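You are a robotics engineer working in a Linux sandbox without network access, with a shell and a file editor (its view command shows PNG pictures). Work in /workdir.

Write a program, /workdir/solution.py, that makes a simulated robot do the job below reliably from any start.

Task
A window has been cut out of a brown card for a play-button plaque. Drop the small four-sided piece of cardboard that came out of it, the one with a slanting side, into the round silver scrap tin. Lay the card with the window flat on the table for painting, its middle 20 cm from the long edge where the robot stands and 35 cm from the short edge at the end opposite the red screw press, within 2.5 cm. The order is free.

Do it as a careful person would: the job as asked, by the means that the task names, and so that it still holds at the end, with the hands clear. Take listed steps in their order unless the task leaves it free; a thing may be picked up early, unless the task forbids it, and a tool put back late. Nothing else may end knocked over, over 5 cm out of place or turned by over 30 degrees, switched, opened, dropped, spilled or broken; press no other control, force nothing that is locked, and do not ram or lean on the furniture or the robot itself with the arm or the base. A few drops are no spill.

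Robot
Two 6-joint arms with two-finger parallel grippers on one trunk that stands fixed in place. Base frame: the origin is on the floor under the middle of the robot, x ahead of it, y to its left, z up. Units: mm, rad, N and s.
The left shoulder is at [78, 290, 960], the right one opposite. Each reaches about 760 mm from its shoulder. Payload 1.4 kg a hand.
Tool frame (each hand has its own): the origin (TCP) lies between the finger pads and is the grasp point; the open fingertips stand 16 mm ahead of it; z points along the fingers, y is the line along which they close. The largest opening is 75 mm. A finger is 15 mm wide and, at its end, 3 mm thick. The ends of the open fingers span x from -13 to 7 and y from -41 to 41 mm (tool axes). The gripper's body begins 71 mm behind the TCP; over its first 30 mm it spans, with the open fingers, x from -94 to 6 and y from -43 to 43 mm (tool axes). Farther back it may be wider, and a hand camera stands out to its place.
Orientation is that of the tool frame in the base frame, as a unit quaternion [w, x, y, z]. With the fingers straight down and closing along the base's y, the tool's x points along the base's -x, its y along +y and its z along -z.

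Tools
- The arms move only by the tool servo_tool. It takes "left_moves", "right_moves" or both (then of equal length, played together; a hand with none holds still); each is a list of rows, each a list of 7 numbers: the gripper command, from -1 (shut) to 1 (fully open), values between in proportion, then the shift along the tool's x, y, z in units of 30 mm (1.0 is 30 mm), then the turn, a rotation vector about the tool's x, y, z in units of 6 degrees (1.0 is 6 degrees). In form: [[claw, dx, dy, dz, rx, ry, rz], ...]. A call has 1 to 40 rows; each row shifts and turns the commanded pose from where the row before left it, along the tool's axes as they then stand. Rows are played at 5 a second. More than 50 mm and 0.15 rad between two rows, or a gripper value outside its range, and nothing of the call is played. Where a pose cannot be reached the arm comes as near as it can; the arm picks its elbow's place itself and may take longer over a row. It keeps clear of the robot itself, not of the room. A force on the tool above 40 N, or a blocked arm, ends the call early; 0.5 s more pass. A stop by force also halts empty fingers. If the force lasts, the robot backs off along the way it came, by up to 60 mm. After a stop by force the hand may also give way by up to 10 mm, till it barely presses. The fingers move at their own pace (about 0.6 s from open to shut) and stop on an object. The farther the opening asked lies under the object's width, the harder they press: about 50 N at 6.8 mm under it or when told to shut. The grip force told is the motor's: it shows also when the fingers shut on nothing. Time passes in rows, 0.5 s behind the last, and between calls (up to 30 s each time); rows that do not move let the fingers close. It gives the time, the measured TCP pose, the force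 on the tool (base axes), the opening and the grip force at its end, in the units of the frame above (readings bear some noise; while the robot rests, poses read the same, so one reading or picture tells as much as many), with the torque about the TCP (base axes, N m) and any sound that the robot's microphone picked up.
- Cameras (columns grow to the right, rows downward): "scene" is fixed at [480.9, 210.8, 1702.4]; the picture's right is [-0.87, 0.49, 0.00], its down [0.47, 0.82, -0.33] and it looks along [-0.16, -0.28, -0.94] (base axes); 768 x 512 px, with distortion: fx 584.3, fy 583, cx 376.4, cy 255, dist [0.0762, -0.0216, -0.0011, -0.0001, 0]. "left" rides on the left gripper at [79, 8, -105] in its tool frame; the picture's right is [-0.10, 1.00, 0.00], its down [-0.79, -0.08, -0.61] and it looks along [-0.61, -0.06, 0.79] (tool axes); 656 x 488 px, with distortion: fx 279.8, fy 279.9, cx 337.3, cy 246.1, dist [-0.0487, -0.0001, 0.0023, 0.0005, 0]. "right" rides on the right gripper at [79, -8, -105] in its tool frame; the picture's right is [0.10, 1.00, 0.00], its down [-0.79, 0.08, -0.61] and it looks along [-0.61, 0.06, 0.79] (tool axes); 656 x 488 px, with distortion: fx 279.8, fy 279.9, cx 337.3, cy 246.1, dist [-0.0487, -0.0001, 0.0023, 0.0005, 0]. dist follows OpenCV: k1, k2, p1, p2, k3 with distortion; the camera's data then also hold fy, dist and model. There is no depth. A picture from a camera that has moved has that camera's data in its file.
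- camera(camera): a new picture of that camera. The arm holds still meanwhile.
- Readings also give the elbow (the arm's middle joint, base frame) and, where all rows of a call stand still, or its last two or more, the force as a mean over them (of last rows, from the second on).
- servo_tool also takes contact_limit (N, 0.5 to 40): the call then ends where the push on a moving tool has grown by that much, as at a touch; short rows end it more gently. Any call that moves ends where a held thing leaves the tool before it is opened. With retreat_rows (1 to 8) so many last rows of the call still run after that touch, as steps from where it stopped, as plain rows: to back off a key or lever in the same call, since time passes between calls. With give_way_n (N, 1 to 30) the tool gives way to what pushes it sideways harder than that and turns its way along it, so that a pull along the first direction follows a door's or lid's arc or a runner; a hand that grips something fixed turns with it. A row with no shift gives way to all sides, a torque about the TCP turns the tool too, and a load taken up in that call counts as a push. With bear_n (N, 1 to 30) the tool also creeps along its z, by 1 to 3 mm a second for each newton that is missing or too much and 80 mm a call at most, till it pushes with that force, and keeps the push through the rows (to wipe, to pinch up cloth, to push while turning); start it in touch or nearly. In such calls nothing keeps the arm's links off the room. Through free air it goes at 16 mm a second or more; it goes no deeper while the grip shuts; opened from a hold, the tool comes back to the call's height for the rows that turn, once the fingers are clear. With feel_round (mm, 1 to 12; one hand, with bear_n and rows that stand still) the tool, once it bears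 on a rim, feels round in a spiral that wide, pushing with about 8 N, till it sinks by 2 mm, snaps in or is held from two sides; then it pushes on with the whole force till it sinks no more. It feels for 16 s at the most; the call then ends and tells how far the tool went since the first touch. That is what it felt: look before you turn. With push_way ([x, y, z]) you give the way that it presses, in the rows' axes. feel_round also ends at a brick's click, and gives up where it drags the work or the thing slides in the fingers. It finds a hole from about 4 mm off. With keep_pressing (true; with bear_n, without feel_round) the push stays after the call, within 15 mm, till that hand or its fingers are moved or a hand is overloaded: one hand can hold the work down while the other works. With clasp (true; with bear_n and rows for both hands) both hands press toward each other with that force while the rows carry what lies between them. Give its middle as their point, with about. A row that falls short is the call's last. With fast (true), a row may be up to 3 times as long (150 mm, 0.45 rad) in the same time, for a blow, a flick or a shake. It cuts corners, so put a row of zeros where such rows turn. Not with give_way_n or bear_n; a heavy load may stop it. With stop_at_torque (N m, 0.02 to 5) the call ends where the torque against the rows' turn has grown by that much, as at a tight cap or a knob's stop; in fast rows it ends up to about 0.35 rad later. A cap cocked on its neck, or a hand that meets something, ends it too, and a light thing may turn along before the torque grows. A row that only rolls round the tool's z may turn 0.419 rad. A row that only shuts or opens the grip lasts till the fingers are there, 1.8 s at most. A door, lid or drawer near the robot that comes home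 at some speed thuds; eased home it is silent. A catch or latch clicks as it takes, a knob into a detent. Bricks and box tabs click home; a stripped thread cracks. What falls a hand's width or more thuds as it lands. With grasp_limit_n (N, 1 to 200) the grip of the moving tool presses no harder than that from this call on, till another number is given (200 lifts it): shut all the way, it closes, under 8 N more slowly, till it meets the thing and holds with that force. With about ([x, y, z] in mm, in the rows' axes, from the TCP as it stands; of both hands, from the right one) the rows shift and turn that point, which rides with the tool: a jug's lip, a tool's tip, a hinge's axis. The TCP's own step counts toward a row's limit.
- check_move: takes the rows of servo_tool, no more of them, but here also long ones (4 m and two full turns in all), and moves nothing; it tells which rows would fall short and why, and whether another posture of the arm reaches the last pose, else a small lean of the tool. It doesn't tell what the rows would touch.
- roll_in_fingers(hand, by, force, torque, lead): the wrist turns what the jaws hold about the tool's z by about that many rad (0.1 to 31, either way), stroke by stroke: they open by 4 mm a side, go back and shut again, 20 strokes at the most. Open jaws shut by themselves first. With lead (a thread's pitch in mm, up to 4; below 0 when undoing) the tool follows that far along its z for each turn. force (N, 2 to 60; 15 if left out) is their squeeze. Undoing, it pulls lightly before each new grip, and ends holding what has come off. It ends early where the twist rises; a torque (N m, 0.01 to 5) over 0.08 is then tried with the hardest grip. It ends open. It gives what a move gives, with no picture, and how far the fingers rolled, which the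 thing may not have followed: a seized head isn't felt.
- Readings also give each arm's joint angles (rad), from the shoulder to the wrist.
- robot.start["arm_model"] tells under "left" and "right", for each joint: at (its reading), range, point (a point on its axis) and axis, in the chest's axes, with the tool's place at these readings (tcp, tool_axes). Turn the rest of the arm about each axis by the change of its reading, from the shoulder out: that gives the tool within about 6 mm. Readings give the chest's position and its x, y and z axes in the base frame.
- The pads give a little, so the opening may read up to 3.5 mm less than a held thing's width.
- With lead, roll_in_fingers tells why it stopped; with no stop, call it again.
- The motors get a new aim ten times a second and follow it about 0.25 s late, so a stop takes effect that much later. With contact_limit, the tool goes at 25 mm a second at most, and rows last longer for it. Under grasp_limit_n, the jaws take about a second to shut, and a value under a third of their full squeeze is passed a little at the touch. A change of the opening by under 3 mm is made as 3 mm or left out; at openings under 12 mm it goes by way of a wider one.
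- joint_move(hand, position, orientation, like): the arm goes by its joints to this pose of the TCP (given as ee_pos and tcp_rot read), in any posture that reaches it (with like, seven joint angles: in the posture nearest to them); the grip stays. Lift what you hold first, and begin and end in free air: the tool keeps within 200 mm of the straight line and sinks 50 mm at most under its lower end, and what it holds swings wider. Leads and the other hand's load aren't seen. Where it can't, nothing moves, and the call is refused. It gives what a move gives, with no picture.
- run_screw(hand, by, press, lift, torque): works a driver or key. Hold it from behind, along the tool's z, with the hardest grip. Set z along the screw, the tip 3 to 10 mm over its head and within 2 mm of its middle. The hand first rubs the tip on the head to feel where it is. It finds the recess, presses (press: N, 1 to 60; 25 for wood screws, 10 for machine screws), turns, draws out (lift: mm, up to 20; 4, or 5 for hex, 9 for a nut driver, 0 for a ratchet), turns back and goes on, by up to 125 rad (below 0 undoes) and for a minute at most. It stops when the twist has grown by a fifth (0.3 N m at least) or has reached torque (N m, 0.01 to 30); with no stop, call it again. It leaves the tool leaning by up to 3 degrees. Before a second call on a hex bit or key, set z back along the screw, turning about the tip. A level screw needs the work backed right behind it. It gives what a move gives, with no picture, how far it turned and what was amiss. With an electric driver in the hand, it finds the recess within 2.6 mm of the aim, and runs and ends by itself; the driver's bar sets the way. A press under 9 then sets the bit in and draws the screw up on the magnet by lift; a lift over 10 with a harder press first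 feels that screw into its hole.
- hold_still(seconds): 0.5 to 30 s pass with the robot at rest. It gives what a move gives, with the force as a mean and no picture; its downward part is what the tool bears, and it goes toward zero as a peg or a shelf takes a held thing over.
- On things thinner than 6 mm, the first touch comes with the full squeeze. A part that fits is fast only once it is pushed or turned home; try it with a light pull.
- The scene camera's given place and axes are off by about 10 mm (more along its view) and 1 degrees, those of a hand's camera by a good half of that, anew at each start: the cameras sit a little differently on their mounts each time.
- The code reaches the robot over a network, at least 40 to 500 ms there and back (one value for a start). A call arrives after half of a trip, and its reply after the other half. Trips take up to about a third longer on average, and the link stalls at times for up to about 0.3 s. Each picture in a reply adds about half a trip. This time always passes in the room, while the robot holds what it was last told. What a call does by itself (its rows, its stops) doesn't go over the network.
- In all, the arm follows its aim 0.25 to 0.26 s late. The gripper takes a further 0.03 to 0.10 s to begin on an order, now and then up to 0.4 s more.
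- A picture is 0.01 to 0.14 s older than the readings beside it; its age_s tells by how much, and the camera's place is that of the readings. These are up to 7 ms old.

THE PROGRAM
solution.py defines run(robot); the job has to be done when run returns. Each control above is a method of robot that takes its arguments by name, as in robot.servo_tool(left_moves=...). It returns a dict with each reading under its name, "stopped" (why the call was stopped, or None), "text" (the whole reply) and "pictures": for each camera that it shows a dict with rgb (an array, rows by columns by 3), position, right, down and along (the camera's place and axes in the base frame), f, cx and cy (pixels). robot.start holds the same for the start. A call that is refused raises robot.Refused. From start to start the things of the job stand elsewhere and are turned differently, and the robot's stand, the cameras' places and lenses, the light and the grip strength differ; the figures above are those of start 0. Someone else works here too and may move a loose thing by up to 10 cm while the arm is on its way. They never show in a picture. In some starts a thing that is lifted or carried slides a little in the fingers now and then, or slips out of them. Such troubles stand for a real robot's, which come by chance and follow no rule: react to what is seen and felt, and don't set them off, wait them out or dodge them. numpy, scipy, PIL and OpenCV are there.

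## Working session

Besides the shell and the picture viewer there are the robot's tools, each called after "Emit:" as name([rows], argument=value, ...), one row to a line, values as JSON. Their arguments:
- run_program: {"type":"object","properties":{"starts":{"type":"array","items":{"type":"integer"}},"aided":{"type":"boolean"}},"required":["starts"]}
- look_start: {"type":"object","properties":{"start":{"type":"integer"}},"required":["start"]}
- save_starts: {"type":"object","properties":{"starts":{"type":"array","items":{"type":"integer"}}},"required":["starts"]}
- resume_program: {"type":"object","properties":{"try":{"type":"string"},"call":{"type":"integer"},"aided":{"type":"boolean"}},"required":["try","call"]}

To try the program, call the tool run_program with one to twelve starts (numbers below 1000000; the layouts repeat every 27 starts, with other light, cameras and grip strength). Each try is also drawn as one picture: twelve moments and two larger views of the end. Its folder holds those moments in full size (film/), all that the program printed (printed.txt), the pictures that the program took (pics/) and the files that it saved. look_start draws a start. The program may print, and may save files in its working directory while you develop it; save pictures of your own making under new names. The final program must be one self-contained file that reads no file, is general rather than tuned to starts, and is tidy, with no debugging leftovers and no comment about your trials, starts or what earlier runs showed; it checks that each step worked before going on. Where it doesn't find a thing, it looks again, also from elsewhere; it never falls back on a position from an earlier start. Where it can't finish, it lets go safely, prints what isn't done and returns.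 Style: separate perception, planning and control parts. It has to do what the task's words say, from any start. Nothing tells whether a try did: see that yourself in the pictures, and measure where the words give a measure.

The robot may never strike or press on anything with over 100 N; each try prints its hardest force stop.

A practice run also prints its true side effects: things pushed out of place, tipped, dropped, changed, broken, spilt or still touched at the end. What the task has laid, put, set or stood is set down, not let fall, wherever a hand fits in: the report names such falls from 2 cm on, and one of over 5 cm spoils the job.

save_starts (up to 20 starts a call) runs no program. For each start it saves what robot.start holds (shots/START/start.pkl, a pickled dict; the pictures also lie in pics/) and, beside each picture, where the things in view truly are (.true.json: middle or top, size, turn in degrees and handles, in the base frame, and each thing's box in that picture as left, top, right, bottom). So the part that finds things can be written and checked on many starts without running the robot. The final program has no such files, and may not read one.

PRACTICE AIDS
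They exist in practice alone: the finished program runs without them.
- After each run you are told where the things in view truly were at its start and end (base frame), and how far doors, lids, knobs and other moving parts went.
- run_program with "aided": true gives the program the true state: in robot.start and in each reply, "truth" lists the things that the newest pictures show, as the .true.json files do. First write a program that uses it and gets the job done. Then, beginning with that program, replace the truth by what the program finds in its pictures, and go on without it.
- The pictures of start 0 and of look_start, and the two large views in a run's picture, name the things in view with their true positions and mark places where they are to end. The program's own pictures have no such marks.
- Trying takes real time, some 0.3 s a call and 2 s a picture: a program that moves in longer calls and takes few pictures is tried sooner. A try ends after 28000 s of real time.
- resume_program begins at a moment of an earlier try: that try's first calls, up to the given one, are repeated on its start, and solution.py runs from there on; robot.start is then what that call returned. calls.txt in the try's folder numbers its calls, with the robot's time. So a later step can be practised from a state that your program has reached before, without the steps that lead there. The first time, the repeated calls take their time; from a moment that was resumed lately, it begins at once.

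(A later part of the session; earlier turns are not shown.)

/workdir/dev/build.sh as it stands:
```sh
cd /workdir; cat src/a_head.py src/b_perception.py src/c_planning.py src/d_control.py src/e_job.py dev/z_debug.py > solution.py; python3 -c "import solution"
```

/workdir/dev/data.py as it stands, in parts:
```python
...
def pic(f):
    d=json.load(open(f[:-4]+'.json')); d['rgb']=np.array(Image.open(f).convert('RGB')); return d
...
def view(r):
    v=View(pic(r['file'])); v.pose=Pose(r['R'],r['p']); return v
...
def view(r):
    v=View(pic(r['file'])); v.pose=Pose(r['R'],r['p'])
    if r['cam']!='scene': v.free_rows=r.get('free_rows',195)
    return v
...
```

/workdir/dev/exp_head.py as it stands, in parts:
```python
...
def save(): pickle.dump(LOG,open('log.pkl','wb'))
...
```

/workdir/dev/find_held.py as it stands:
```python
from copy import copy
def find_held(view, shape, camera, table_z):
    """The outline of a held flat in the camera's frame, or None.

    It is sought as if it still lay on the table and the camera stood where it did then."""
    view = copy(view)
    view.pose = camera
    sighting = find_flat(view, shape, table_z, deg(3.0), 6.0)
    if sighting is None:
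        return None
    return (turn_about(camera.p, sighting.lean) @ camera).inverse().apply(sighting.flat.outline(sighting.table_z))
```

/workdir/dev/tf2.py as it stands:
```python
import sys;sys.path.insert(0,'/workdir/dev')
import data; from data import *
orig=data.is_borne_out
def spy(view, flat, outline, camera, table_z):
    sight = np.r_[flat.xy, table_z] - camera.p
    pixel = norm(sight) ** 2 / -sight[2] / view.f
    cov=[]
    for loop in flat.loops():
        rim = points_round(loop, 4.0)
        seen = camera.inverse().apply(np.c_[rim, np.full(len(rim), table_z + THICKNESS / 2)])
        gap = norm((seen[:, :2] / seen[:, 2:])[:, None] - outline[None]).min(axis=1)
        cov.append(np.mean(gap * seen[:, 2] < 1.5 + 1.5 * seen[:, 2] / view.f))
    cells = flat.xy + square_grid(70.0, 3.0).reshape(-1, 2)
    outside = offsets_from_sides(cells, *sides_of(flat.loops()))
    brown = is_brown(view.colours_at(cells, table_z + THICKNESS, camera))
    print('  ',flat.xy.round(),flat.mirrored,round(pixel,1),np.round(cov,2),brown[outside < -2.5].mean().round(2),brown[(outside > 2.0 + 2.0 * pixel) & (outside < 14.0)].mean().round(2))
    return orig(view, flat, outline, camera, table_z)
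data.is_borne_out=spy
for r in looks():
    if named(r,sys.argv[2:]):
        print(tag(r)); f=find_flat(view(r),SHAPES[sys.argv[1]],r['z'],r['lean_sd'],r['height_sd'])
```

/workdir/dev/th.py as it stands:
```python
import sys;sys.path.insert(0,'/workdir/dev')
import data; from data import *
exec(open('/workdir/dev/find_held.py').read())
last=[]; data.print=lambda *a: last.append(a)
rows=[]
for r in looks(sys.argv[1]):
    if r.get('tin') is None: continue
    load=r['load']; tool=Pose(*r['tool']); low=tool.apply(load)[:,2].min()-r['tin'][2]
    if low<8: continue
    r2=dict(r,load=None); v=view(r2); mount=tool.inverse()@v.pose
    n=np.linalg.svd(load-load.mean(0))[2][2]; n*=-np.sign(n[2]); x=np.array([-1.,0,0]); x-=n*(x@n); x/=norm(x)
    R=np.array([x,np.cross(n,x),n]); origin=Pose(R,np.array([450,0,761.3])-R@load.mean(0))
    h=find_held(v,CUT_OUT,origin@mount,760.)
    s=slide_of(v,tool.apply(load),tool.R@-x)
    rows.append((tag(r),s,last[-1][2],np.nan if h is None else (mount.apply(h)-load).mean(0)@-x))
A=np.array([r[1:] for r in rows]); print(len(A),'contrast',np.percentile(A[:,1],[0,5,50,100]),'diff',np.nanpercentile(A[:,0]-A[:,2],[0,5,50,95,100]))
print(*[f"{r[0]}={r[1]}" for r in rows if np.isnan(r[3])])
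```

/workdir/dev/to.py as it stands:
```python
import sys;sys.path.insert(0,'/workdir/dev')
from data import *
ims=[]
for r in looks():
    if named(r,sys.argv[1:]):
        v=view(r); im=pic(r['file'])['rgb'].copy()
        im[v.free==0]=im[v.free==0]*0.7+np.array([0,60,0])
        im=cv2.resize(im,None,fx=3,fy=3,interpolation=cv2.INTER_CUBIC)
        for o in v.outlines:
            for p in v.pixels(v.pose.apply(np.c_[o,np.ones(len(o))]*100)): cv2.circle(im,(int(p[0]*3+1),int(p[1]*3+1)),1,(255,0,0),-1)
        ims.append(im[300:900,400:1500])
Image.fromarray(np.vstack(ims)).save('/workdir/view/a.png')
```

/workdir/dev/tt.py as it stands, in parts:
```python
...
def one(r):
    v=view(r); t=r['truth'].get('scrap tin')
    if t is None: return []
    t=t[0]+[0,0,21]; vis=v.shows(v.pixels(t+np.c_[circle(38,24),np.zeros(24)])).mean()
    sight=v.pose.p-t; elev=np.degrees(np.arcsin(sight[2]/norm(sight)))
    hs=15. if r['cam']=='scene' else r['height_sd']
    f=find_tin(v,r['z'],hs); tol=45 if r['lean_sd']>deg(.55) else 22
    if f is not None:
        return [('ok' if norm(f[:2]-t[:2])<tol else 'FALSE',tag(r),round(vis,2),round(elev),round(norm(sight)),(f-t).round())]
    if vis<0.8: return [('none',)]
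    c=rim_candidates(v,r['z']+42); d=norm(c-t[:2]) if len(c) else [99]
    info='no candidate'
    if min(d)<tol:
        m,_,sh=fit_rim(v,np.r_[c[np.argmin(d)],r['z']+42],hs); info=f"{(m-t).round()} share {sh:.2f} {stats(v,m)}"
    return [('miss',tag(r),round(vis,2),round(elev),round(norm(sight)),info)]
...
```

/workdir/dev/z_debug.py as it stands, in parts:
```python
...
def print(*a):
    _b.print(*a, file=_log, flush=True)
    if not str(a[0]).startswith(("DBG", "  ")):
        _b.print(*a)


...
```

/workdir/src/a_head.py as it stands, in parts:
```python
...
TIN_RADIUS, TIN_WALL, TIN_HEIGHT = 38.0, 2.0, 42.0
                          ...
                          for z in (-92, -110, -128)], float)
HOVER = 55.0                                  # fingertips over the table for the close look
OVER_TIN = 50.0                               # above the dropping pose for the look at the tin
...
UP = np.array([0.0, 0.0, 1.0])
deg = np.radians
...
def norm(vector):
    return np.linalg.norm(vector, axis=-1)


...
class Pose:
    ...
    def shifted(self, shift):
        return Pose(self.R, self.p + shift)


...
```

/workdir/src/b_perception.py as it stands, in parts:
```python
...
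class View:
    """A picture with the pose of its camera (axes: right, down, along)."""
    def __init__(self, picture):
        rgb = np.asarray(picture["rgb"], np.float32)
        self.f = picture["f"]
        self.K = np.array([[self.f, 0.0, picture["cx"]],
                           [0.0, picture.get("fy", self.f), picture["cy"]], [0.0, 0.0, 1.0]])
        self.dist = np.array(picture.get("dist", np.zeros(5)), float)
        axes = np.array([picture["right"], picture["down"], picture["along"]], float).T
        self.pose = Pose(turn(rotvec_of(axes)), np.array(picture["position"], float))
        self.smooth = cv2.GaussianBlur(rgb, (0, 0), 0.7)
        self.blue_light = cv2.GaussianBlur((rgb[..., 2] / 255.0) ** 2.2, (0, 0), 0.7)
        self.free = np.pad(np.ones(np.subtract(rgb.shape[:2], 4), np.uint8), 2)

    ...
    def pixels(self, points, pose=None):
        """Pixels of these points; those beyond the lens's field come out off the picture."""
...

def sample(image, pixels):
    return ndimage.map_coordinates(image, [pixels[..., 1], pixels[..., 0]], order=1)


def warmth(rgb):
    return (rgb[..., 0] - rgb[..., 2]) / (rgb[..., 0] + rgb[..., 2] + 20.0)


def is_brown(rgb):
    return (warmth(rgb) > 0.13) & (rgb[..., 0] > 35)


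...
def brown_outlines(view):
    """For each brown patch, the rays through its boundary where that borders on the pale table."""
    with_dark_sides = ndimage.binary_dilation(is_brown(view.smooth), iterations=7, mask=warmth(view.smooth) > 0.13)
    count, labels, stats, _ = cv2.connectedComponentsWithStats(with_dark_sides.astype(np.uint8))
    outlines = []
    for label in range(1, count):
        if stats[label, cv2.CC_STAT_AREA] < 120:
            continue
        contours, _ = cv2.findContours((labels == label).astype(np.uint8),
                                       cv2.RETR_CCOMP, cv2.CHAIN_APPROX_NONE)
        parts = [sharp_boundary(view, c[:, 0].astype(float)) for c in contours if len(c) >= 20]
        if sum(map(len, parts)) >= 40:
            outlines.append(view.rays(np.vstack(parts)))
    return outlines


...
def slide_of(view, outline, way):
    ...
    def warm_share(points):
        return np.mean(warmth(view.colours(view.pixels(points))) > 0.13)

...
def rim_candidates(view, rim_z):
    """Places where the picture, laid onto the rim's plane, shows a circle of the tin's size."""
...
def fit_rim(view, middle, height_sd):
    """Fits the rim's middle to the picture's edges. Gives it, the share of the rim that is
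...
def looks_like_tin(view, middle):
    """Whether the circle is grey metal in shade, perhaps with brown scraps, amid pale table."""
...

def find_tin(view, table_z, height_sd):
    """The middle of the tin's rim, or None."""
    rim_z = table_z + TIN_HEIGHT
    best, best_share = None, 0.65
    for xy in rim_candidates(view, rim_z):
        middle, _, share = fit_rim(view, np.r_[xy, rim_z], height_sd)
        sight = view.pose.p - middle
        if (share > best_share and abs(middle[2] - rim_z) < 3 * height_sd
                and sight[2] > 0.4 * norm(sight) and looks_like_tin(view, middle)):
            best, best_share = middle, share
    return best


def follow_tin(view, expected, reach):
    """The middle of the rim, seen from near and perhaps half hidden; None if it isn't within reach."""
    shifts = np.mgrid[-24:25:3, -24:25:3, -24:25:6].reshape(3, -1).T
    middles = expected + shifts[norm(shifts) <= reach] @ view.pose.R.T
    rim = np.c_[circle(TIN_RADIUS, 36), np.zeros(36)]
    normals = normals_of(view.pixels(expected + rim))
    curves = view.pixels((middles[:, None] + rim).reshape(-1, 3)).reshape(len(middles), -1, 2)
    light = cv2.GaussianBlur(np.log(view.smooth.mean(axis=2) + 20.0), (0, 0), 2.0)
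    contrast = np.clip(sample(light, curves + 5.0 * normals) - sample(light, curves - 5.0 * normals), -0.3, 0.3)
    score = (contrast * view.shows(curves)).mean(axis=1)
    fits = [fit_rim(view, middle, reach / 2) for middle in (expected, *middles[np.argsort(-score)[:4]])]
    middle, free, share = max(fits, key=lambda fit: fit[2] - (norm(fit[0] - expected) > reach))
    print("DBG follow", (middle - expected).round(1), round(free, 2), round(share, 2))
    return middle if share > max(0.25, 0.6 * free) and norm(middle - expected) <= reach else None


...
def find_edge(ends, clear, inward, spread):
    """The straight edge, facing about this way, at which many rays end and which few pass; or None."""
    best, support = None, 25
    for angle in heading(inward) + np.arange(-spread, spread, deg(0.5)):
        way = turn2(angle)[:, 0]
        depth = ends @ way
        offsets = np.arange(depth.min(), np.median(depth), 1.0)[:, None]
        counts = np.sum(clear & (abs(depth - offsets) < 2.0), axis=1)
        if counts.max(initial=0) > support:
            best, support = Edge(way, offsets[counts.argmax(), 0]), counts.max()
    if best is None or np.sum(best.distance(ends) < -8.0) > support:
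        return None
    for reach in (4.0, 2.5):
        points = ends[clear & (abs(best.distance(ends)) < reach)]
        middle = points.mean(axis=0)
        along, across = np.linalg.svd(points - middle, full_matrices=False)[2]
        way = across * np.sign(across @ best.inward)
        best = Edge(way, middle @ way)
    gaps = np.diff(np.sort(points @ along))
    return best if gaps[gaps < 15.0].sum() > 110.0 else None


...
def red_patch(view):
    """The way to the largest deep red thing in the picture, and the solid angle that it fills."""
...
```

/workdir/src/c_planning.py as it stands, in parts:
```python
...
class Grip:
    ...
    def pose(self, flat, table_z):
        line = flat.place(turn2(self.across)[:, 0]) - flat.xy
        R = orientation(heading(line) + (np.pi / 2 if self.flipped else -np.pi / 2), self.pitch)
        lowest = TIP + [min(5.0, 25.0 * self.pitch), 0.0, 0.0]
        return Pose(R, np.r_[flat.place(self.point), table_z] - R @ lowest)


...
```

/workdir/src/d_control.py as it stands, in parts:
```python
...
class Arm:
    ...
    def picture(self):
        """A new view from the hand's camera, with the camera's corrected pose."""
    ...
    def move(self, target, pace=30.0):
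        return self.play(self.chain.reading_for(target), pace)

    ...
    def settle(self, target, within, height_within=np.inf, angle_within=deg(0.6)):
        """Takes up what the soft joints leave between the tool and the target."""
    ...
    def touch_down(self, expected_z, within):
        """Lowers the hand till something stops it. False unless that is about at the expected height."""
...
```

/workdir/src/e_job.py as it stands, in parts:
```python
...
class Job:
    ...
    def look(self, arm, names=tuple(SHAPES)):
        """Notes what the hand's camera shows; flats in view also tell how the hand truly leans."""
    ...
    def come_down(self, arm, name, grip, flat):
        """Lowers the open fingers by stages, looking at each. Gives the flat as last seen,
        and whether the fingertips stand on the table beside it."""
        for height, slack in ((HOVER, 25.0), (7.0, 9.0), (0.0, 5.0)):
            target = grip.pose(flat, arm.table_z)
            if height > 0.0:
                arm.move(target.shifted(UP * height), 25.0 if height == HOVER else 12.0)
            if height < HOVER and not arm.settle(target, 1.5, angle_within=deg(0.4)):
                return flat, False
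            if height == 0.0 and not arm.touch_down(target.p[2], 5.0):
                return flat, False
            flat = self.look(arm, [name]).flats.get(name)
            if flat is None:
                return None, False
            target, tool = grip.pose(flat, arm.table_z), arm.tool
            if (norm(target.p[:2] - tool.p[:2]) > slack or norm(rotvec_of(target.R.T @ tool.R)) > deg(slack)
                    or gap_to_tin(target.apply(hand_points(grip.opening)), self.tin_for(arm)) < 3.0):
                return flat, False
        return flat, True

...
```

View /workdir/view/b.png

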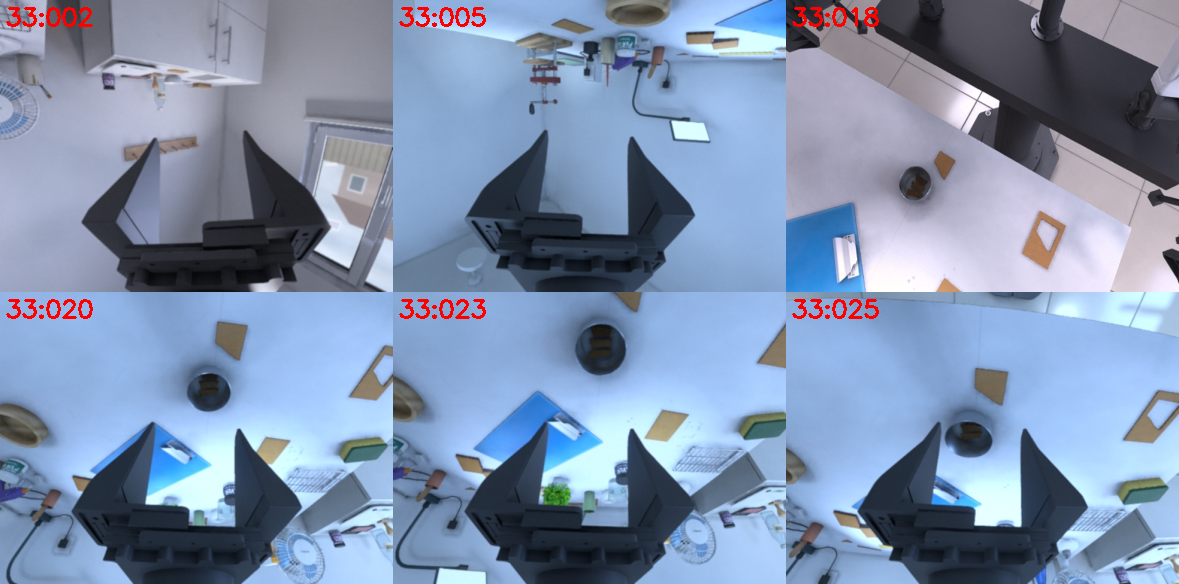

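```bash
cd /workdir && python3 - <<'EOF'
p='src/b_perception.py'; s=open(p).read()
s=s.replace('''        rgb = np.asarray(picture["rgb"], np.float32)
''','''        rgb = without_cast(np.asarray(picture["rgb"], np.float32))
''')
s=s.replace('''def sample(image, pixels):''','''def without_cast(rgb):
    """The picture scaled so that its pale surfaces, the table and the walls, are grey."""
    colours = rgb[::4, ::4].reshape(-1, 3) + 1.0
    colours = colours[colours.max(axis=1) < max(252.0, np.percentile(colours.max(axis=1), 10) + 1.0)]
    light = colours.mean(axis=1)
    cast = np.median((colours / light[:, None])[light >= np.median(light)], axis=0)
    balanced = rgb / cast
    balanced[..., 2] = np.where(rgb[..., 2] > 251.0, balanced.max(axis=2), balanced[..., 2])      # overexposed
    return balanced


def sample(image, pixels):''')
s=s.replace('''def is_brown(rgb):
    return (warmth(rgb) > 0.13) & (rgb[..., 0] > 35)''','''def is_warm(rgb):
    return warmth(rgb) > 0.18


def is_brown(rgb):
    return is_warm(rgb) & (rgb[..., 0] > 35)''')
s=s.replace("mask=warmth(view.smooth) > 0.13","mask=is_warm(view.smooth)")
s=s.replace("np.mean(warmth(view.colours(view.pixels(points))) > 0.13)","is_warm(view.colours(view.pixels(points))).mean()")
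open(p,'w').write(s)
EOF
cat > dev/tr.py <<'EOF'
import sys;sys.path.insert(0,'/workdir/dev')
from data import *
rows=[]
for run in sorted(glob.glob('/workdir/runs/0[1-9][0-9]_start*')):
    fs=[f for f in sorted(glob.glob(run+'/pics/*.png')) if '/000_' not in f][:2]
    if len(fs)<2 or 'left' not in fs[0] or 'right' not in fs[1]: continue
    out=[]
    for f in fs:
        v=View(pic(f)); way,size=red_patch(v); out.append(size*1e4*(abs(way[1])>0.3*norm(way)))
    rows.append((run[-11:].strip('/'),*np.round(out,1)))
A=np.array([r[1:] for r in rows]); print(len(A),'left',np.percentile(A[:,0],[0,50,90,100]),'right',np.percentile(A[:,1],[0,5,10,50,100]))
print([tuple(map(str,r)) for r in rows if r[2]<15 or r[1]>3])
EOF
python3 dev/tr.py; python3 dev/tf.py; python3 dev/th.py '01[2346]' | head -1
```

```text
43 left [0. 0. 0. 0.] right [25.5  28.27 29.48 38.5  55.5 ]
[]
Counter({('card', 'none'): 859, ('cut-out', 'none'): 842, ('cut-out', 'ok'): 567, ('card', 'ok'): 488, ('card', 'miss'): 81, ('cut-out', 'miss'): 19})
miss 0:6:0s/cut/1.6 0:10:0r/cut/1.7 0:23:0s/car/1.9 0:31:0s/car/1.9 0:36:0s/car/2.5 12:14:41l/car/2.5 13:14:43l/car/2.5 14:14:40l/car/2.5 16:22:17r/cut/1.0
16:38:50l card ok 0.8 0.48 [ 2. -3.] 760 [-0.  -0.1] [119.39   0.31 132.97  -0.01]
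R in, warmth in, B out, warmth out
[[ 52.54  -0.01  40.31  -0.06]
 [ 64.3    0.01  83.32  -0.04]
 [ 98.83   0.26 120.34  -0.02]
 [131.04   0.3  160.22  -0.01]
 [165.08   0.31 201.57   0.  ]
 [187.81   0.32 234.89   0.01]
 [204.47   0.33 253.39   0.04]]
145 contrast [0.77 0.79 0.89 1.  ] diff [-0.5  -0.28  0.85  1.44  1.6 ]
```

```bash
cd /workdir && python3 dev/tt.py '01*' | cut -c1-170 | head -50; cat dev/te.py dev/tb.py
```

```text
Counter({'none': 565, 'ok': 475, 'miss': 268})
miss 11:1:25r 1.0 21 162 [ 0. -2.  0.] share 0.87 [187.93   0.46   1.     0.     3.47]
miss 11:1:29r 1.0 16 157 [-0. -3. -1.] share 0.80 [197.64   0.43   1.     0.     3.12]
miss 11:1:31r 0.96 6 154 [ 1. -2. -1.] share 0.50 [184.76   0.32   0.25   0.75   9.02]
miss 11:2:30r 1.0 19 168 [-0. -0. -3.] share 0.97 [151.42   0.47   1.     0.     3.66]
miss 11:2:32r 0.92 11 163 [-13.   5.  -0.] share 0.49 [179.09   0.46   0.19   0.81   2.07]
miss 11:3:35r 1.0 18 159 no candidate
miss 11:4:25l 1.0 23 167 [ 8. 10. -4.] share 0.93 [210.85   0.41   1.     0.     4.53]
miss 11:4:29l 1.0 17 150 [ 7. 11. -5.] share 0.93 [205.35   0.44   1.     0.     3.83]
miss 11:4:31l 0.88 7 146 [-5.  6. -4.] share 0.70 [193.41   0.38   0.89   0.11   4.95]
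miss 11:5:27r 1.0 17 154 [ 0. -1. -5.] share 0.99 [191.78   0.41   1.     0.     3.64]
miss 11:5:30r 1.0 6 148 no candidate
miss 11:6:29r 1.0 20 149 [ 2. -2. -1.] share 0.98 [199.34   0.42   1.     0.     3.47]
miss 11:6:31r 1.0 9 144 [ 2. -3. -2.] share 0.61 [210.44   0.32   0.67   0.33   7.25]
miss 11:7:27r 1.0 25 159 [-0. -2.  8.] share 0.89 [166.84   0.51   1.     0.     3.71]
miss 11:7:30r 1.0 21 150 [-0. -1.  7.] share 0.79 [189.12   0.48   1.     0.     3.57]
miss 11:7:33r 1.0 11 141 no candidate
miss 11:8:31r 1.0 25 157 no candidate
miss 11:8:87l 1.0 8 320 no candidate
miss 11:8:96l 1.0 8 318 no candidate
miss 11:8:106l 1.0 8 312 no candidate
miss 12:10:39r 1.0 26 147 no candidate
miss 12:10:48r 1.0 28 152 no candidate
miss 12:10:56r 1.0 27 153 no candidate
miss 12:10:63r 1.0 28 153 no candidate
miss 12:10:97r 1.0 26 146 no candidate
miss 12:10:105r 1.0 28 149 no candidate
miss 12:10:112r 1.0 28 151 no candidate
miss 12:10:119r 1.0 28 151 no candidate
miss 12:10:151r 1.0 27 145 no candidate
miss 12:10:159r 1.0 28 150 no candidate
miss 12:10:165r 1.0 29 150 no candidate
miss 12:10:172r 1.0 28 150 no candidate
miss 12:10:207r 1.0 27 144 no candidate
miss 12:10:213r 1.0 29 148 no candidate
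miss 12:10:220r 1.0 29 149 no candidate
miss 12:10:226r 1.0 29 150 no candidate
miss 12:10:256r 1.0 26 146 no candidate
miss 12:10:262r 1.0 29 150 no candidate
miss 12:10:269r 1.0 28 151 no candidate
miss 12:11:28r 1.0 30 160 [-21.  -2.  -2.] share 0.14 [139.27   0.67   0.92   0.08   3.27]
miss 12:11:36r 1.0 27 156 no candidate
miss 12:11:44r 1.0 27 158 no candidate
miss 12:11:53r 1.0 28 158 no candidate
miss 12:11:89r 1.0 26 152 no candidate
miss 12:11:96r 1.0 24 153 no candidate
miss 12:11:104r 1.0 25 152 no candidate
miss 12:11:111r 1.0 25 153 no candidate
miss 12:11:142r 1.0 26 152 no candidate
miss 12:11:149r 1.0 24 152 no candidate
import os; os.environ['OMP_NUM_THREADS']='1'
import sys;sys.path.insert(0,'/workdir/dev')
from data import *
cv2.setNumThreads(1)
N={'cut-out':'cardboard cut-out','card':'window card'}
def one(r):
    v=view(r);res=[]; c0=card0(r['start'])
    for n,sh in SHAPES.items():
        f=find_flat(v,sh,r['z'],r['lean_sd'],r['height_sd'])
        if f is None or N[n] not in r['truth']: continue
        t=r['truth'][N[n]][0]
        P=v.pose; v.pose=turn_about(P.p,f.lean)@P
        t0=time.time(); L,S=table_edges(v,f.flat,f.table_z,np.array([0,-1.])); dt=time.time()-t0
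        v.pose=P
        res.append((tag(r),n,round(norm(P.p-t)),None if L is None else round(L.distance(f.flat.xy)-(t[0]-c0[0]+130),1),None if L is None else round(np.degrees(heading(L.inward)),1),None if S is None else round(S.distance(f.flat.xy)-(c0[1]+180-t[1]),1),dt))
    return res
R=sum(pmap(one,looks(sys.argv[1] if len(sys.argv)>1 else '*')),[])
print(len(R),'long',sum(r[3] is not None for r in R),'short',sum(r[5] is not None for r in R),'time',np.mean([r[6] for r in R]))
print('long errs',np.percentile([abs(r[3]) for r in R if r[3] is not None],[50,90,100]),'short',np.percentile([abs(r[5]) for r in R if r[5] is not None],[50,90,100]))
for r in R:
    if (r[3] is not None and abs(r[3])>5) or (r[5] is not None and abs(r[5])>6): print('BAD',*r[:6])
print('no long, scene',[r[0] for r in R if r[3] is None and r[0][-1]=='s'])
print('survey misses',[(r[0],r[3] is not None) for r in R if r[5] is None and r[1]=='card' and r[2]>400 and r[0][-1]=='l'])
import os; os.environ['OMP_NUM_THREADS']='1'
import sys;sys.path.insert(0,'/workdir/dev')
from data import *
cv2.setNumThreads(1)
def one(r):
    if r['cam']=='scene' or r['lean_sd']>deg(1) or 'scrap tin' not in r['truth'] : return []
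    v=view(r); t=r['truth']['scrap tin'][0]; c=r['truth']['cardboard cut-out'][0]
    sight=v.pose.p-t; elev=np.degrees(np.arcsin(sight[2]/norm(sight)))
    if norm(sight)>420 or elev<30: return []
    f=find_tin(v,r['z'],r['height_sd'])
    if f is None: return []
    return [(norm(c-t)<25,round(broadest_scrap(v,f)),tag(r),round(elev),round(norm(sight)),round(f[2]-r['z']-42,1),v.colours_at(f[:2]+square_grid(45.,.6),f[2]-21))]
R=sum(pmap(one,looks(sys.argv[1] if len(sys.argv)>1 else '*')),[])
R.sort(key=lambda r:r[:2])
for k in (False,True): print(k,[(r[1],r[2],r[3],r[4]) for r in R if r[0]==k][-10 if not k else 0:][:14])
print('dz',np.mean([r[5] for r in R]),np.std([r[5] for r in R]))
S=[r for r in R if not r[0]][-8:]+[r for r in R if r[0]][:8]
ims=[cv2.putText(np.clip(r[6]*1.4,0,255).astype(np.uint8).copy(),f'{r[1]} {r[2]}',(2,14),0,.45,(255,0,0),1) for r in S]
while len(ims)%8: ims.append(ims[0]*0)
Image.fromarray(np.vstack([np.hstack(ims[i:i+8]) for i in range(0,len(ims),8)])).save('/workdir/view/a.png')/workdir/dev/tt.py:11: RuntimeWarning: divide by zero encountered in scalar divide
  return np.round([around,np.median(light)/around,grey.mean(),warm.mean(),np.percentile(light, 95)/np.percentile(light, 5)],2)
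```

```bash
cd /workdir && sed -i "s/    if t is None: return \[\]/    if t is None or r.get('load') is not None or r['cam']!='scene' and r['p'][2]<r['z']+150: return []/" dev/tt.py && python3 dev/tt.py '01[2346]' 2>/dev/null | cut -c1-150 | head -30; python3 dev/tb.py '01[2346]' | cut -c1-600; python3 dev/te.py '01[346]' | cut -c1-500
```

```text
Counter({'ok': 279, 'none': 96, 'miss': 52})
miss 16:33:20r 1.0 61 314 [-29.  -3.  26.] share 0.38 [176.11   0.26   0.67   0.33   3.6 ]
miss 16:33:25r 0.92 51 280 [-42.   4.  34.] share 0.38 [180.95   0.27   0.73   0.27   3.8 ]
miss 16:33:27r 1.0 56 320 [-37.   2.  31.] share 0.38 [172.68   0.27   0.7    0.3    3.6 ]
miss 16:33:34r 1.0 61 314 [-30.  -4.  28.] share 0.49 [179.39   0.27   0.67   0.33   3.59]
miss 16:33:39r 1.0 51 280 [-42.   2.  33.] share 0.30 [177.25   0.26   0.73   0.27   3.72]
miss 16:33:41r 1.0 56 321 [-37.   1.  32.] share 0.49 [170.22   0.27   0.7    0.3    3.53]
miss 16:33:48r 1.0 61 315 [-30.  -4.  29.] share 0.51 [175.86   0.26   0.67   0.33   3.58]
miss 16:33:53r 0.92 51 281 [-42.   4.  34.] share 0.29 [179.15   0.28   0.73   0.27   3.86]
miss 16:33:55r 1.0 56 318 [-35.   1.  27.] share 0.31 [159.76   0.27   0.7    0.3    3.74]
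miss 16:33:62r 1.0 60 314 [-31.  -4.  28.] share 0.41 [155.33   0.26   0.68   0.32   3.68]
miss 16:33:67r 0.92 51 281 [-45.   1.  37.] share 0.37 [173.31   0.28   0.74   0.26   4.09]
miss 16:33:69r 1.0 55 320 [-38.   2.  32.] share 0.31 [178.36   0.27   0.69   0.31   3.49]
miss 16:33:76r 1.0 61 314 [-30.  -2.  26.] share 0.31 [164.67   0.26   0.68   0.32   3.79]
miss 16:33:81r 1.0 50 281 [-43.   3.  34.] share 0.31 [173.8    0.26   0.74   0.26   3.8 ]
miss 16:33:83r 1.0 56 320 [-36.   1.  29.] share 0.34 [175.81   0.27   0.69   0.31   3.43]
miss 16:33:90r 1.0 60 313 [-30.  -2.  26.] share 0.32 [158.78   0.26   0.68   0.32   3.75]
miss 16:33:95r 1.0 50 283 [-42.   4.  31.] share 0.29 [165.85   0.26   0.72   0.28   3.82]
miss 16:33:97r 1.0 55 319 [-37.   1.  30.] share 0.32 [165.59   0.27   0.7    0.3    3.4 ]
miss 16:33:104r 1.0 60 311 [-30.  -3.  26.] share 0.36 [174.21   0.26   0.67   0.33   3.6 ]
miss 16:33:109r 0.96 50 279 [-43.   4.  33.] share 0.31 [173.97   0.27   0.74   0.26   3.98]
miss 16:33:111r 1.0 55 319 [-37.   2.  30.] share 0.31 [171.53   0.26   0.71   0.29   3.52]
miss 16:33:118r 1.0 60 315 [-31.  -3.  28.] share 0.41 [177.51   0.26   0.66   0.34   3.65]
miss 16:33:123r 1.0 50 279 [-46.   0.  37.] share 0.36 [173.78   0.28   0.74   0.26   4.19]
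miss 16:33:125r 1.0 55 318 [-37.   3.  31.] share 0.28 [182.28   0.26   0.7    0.3    3.56]
miss 16:38:54l 1.0 21 355 [-0. -6.  3.] share 0.92 [156.38   0.57   0.99   0.01   3.18]
False [(13, '16:10:13r', 35, 274), (13, '16:22:8r', 48, 292), (13, '16:22:21r', 47, 308), (13, '16:26:8r', 61, 316), (13, '16:28:8r', 50, 338), (13, '16:31:11r', 51, 285), (13, '16:34:8r', 56, 324), (13, '16:34:11r', 38, 355), (14, '12:11:126r', 52, 306), (14, '12:11:227r', 52, 303)]
True [(24, '13:18:38r', 32, 223), (32, '14:25:38r', 36, 219), (33, '13:11:39r', 57, 214), (33, '13:14:39r', 41, 215), (34, '12:14:37r', 41, 217), (34, '12:15:39r', 41, 219), (34, '14:13:37r', 67, 212), (34, '14:23:38r', 66, 211), (34, '16:10:49r', 68, 222), (34, '16:38:39r', 58, 214), (35, '16:31:42r', 62, 215), (36, '13:19:39r', 62, 209), (37, '12:12:52r', 57, 217), (37, '12:9:38r', 61, 215)]
dz 2.0822878228782287 2.1515591030656256
497 long 199 short 103 time 0.09124466830815828
long errs [0.7 1.8 2.8] short [  0.5    3.58 210.9 ]
BAD 13:10:11r cut-out 267 -1.2 0.7 -209.2
BAD 13:13:11r cut-out 263 -1.0 -0.3 -209.5
BAD 13:16:11r cut-out 260 -0.3 -0.6 -209.7
BAD 13:19:11r cut-out 265 -0.2 -0.3 -209.9
BAD 16:10:11r cut-out 267 -1.2 0.5 -207.8
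BAD 16:26:11r cut-out 267 -0.4 0.1 -210.9
no long, scene []
survey misses []
```

```bash
cd /workdir && python3 dev/tf2.py cut-out 16:22:17r 2>/dev/null | grep -v nan; python3 dev/to.py 16:22:17r 16:38:50l; python3 -c "
from PIL import Image
im=Image.open('/workdir/view/a.png'); im.resize((im.width*2//3,im.height*2//3)).save('/workdir/view/b.png')"
```

```text
16:22:17r
```

View /workdir/view/b.png

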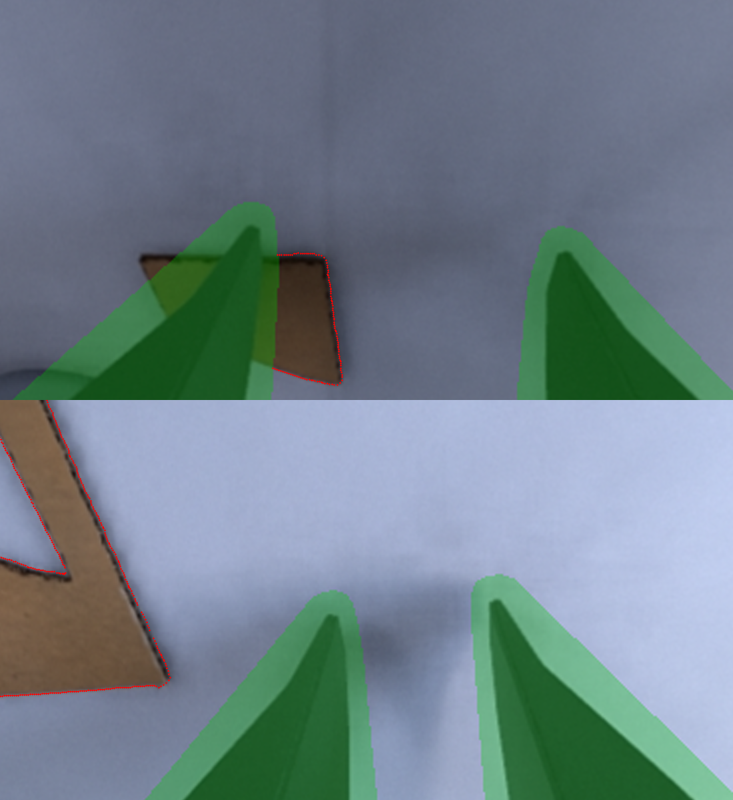

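```bash
cd /workdir && python3 - <<'EOF'
p='src/b_perception.py'; s=open(p).read()
old=s[s.index('def find_tin'):s.index('def follow_tin')]
new='''def find_tin(view, table_z, height_sd):
    """The middle of the tin's rim, or None."""
    rim_z = table_z + TIN_HEIGHT
    for z in rim_z + height_sd * np.array([0.0, -1.0, 1.0] if height_sd > 5.0 else [0.0]):
        fits = [fit_rim(view, np.r_[xy, z], height_sd) for xy in rim_candidates(view, z)]
        for middle, _, share in sorted(fits, key=lambda fit: -fit[2]):
            sight = view.pose.p - middle
            if (share > 0.65 and abs(middle[2] - rim_z) < 3 * height_sd
                    and sight[2] > 0.4 * norm(sight) and looks_like_tin(view, middle)):
                return middle
    return None


'''
s=s.replace(old,new).replace("gaps[gaps < 15.0].sum() > 110.0","gaps[gaps < 15.0].sum() > 130.0")
open(p,'w').write(s)
EOF
sh dev/build.sh; rm -f log.txt; python3 dev/tt.py '0[01][02346]' 2>/dev/null | cut -c1-150 | head -30;  python3 dev/te.py '01[346]' | cut -c1-300; grep -v "pic #\|settle" runs/016_start24/log.txt | sed -n 6,40p | cut -c1-170
```

```text
Counter({'ok': 375, 'none': 139, 'miss': 33})
miss 16:38:54l 1.0 21 355 [-0. -6.  3.] share 0.92 [156.38   0.57   0.99   0.01   3.18]
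497 long 194 short 93 time 0.08222911055658905
long errs [0.7 1.8 2.8] short [0.5  3.22 3.9 ]
no long, scene []
survey misses [('14:14:76l', False)]
DBG look right {'cut-out': ([422.4, -38.5], 3.1, False)} tin [ 512.7 -117.4  802.7] z 760.6 [-0.7 -3.6  0.3] True 
DBG look right {'cut-out': ([427.6, -36.0], 0.0, False)} tin None z 761.5 [-0.4 -3.4  3.3] True 
DBG Grip(point=(-11.0, 0.0), across=1.5707963267948966, width=49.0, opening=68.0, pitch=np.float64(0.17453292519943295), flipped=False)
DBG look right {'cut-out': ([428.2, -35.9], 0.0, False)} tin None z 761.3 [-0.3 -3.1  3.2] True 
   TRUE cardboard cut-out (521.0, -43.0, 761.0) -95.0 0 
DBG look right {'cut-out': ([525.9, -38.7], -4.8, False)} tin None z 761.7 [-0.2 -3.   3.2] True 
Setback: no grip on the cut-out is in reach
DBG look right {'cut-out': ([527.5, -44.7], -5.2, False)} tin [ 515.5 -124.4  804. ] z 761.3 [-0.5 -2.7  3.2] True 
DBG look right {'cut-out': ([525.8, -40.6], -4.9, False)} tin [ 512.8 -120.1  806.4] z 762.4 [-0.3 -2.7  3.1] True 
DBG draw Grip(point=(-7.0, 3.0), across=np.float64(2.356194490192345), width=0.0, opening=14.0, pitch=np.float64(0.2617993877991494), flipped=False) [-14.1638672   37.408
DBG look right {'cut-out': ([527.5, -39.3], -5.3, False)} tin [ 513.7 -120.   806.3] z 762.1 [-0.3 -3.2  3.3] True 
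DBG look right {'cut-out': ([527.1, -38.9], -5.3, False)} tin [ 513.1 -119.9  805.7] z 761.6 [-0.1 -3.2  3.3] True 
DBG touch 16.6 4.0 -9.1
DBG touch 4.0 3.8 -13.1
DBG look right {'cut-out': ([526.9, -38.7], -5.2, False)} tin [ 513.  -119.6  805.5] z 761.4 [ 0.  -3.2  3.3] True 
   TRUE cardboard cut-out (516.0, -12.0, 761.0) -96.0 0 
   TRUE cardboard cut-out (515.0, -11.0, 761.0) -96.0 0 
DBG look right {'cut-out': ([521.1, -9.7], -6.0, False)} tin [ 513.2 -121.8  806.9] z 762.8 [ 0.  -3.1  3.3] True 
DBG Grip(point=(-11.0, 0.0), across=1.5707963267948966, width=49.0, opening=68.0, pitch=np.float64(0.3490658503988659), flipped=False)
DBG look right {'cut-out': ([519.5, -6.5], -5.6, False)} tin [ 511.5 -117.7  807.3] z 763.1 [-0.  -2.9  3.2] True 
DBG look right {'cut-out': ([519.1, -5.2], -5.6, False)} tin None z 763.3 [-0.1 -2.8  3.2] True 
DBG touch 14.4 1.9 -7.6
DBG touch 4.0 1.2 -11.6
DBG look right {'cut-out': ([518.5, -5.3], -5.7, False)} tin None z 763.0 [-0.2 -2.8  3.2] True 
   TRUE cardboard cut-out (516.0, -7.0, 761.0) -96.0 0 
DBG closed 47.5
   TRUE cardboard cut-out (512.0, -10.0, 821.0) -96.0 1 in tool [ 3. -5. 22.] tool tilt 1 opening 47.5
DBG drop [ -4. -14.  28.] [ 22. -55.  30.] dip 4 r 30.2
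   TRUE cardboard cut-out (507.0, -124.0, 874.0) -43.0 41 in tool [1. 4. 9.] tool tilt 40 opening 47.5
DBG dip 36.0 
DBG follow [ 4.6 -3.3 -4.9] 1.0 0.94
DBG slide -0.5 0.95
   TRUE cardboard cut-out (515.0, -125.0, 857.0) -42.0 42 in tool [0. 4. 9.] tool tilt 41 opening 47.5
DBG dip 12.0 
DBG follow [-0.2 -0.8 -0.9] 1.0 0.89
```

```bash
cd /workdir && python3 - <<'EOF'
p='src/e_job.py'; s=open(p).read()
old=s[s.index('        for height, slack in ((HOVER, 25.0)'):s.index('            flat = self.look(arm, [name])')]
new='''        for stage, slack in (("above", 25.0), ("near", 9.0), ("down", 5.0)):
            target = grip.pose(flat, arm.table_z)
            if stage != "down":
                arm.move(target.shifted(UP * HOVER), 25.0)
            if stage == "near":
                arm.move(target.shifted(UP * 7.0), 12.0)
            if stage != "above" and not arm.settle(target, 1.5, angle_within=deg(0.4)):
                return flat, False
            if stage == "down" and not arm.touch_down(target.p[2], 5.0):
                return flat, False
'''
s=s.replace(old,new); open(p,'w').write(s)
p='src/a_head.py'; s=open(p).read()
s=s.replace("HOVER = 55.0                                  # fingertips over the table for the close look","HOVER = 68.0                                  # fingertips over the table, clear of the tin")
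open(p,'w').write(s)
EOF
sh dev/build.sh; rm -f log.txt
```

```text
(no output)
```

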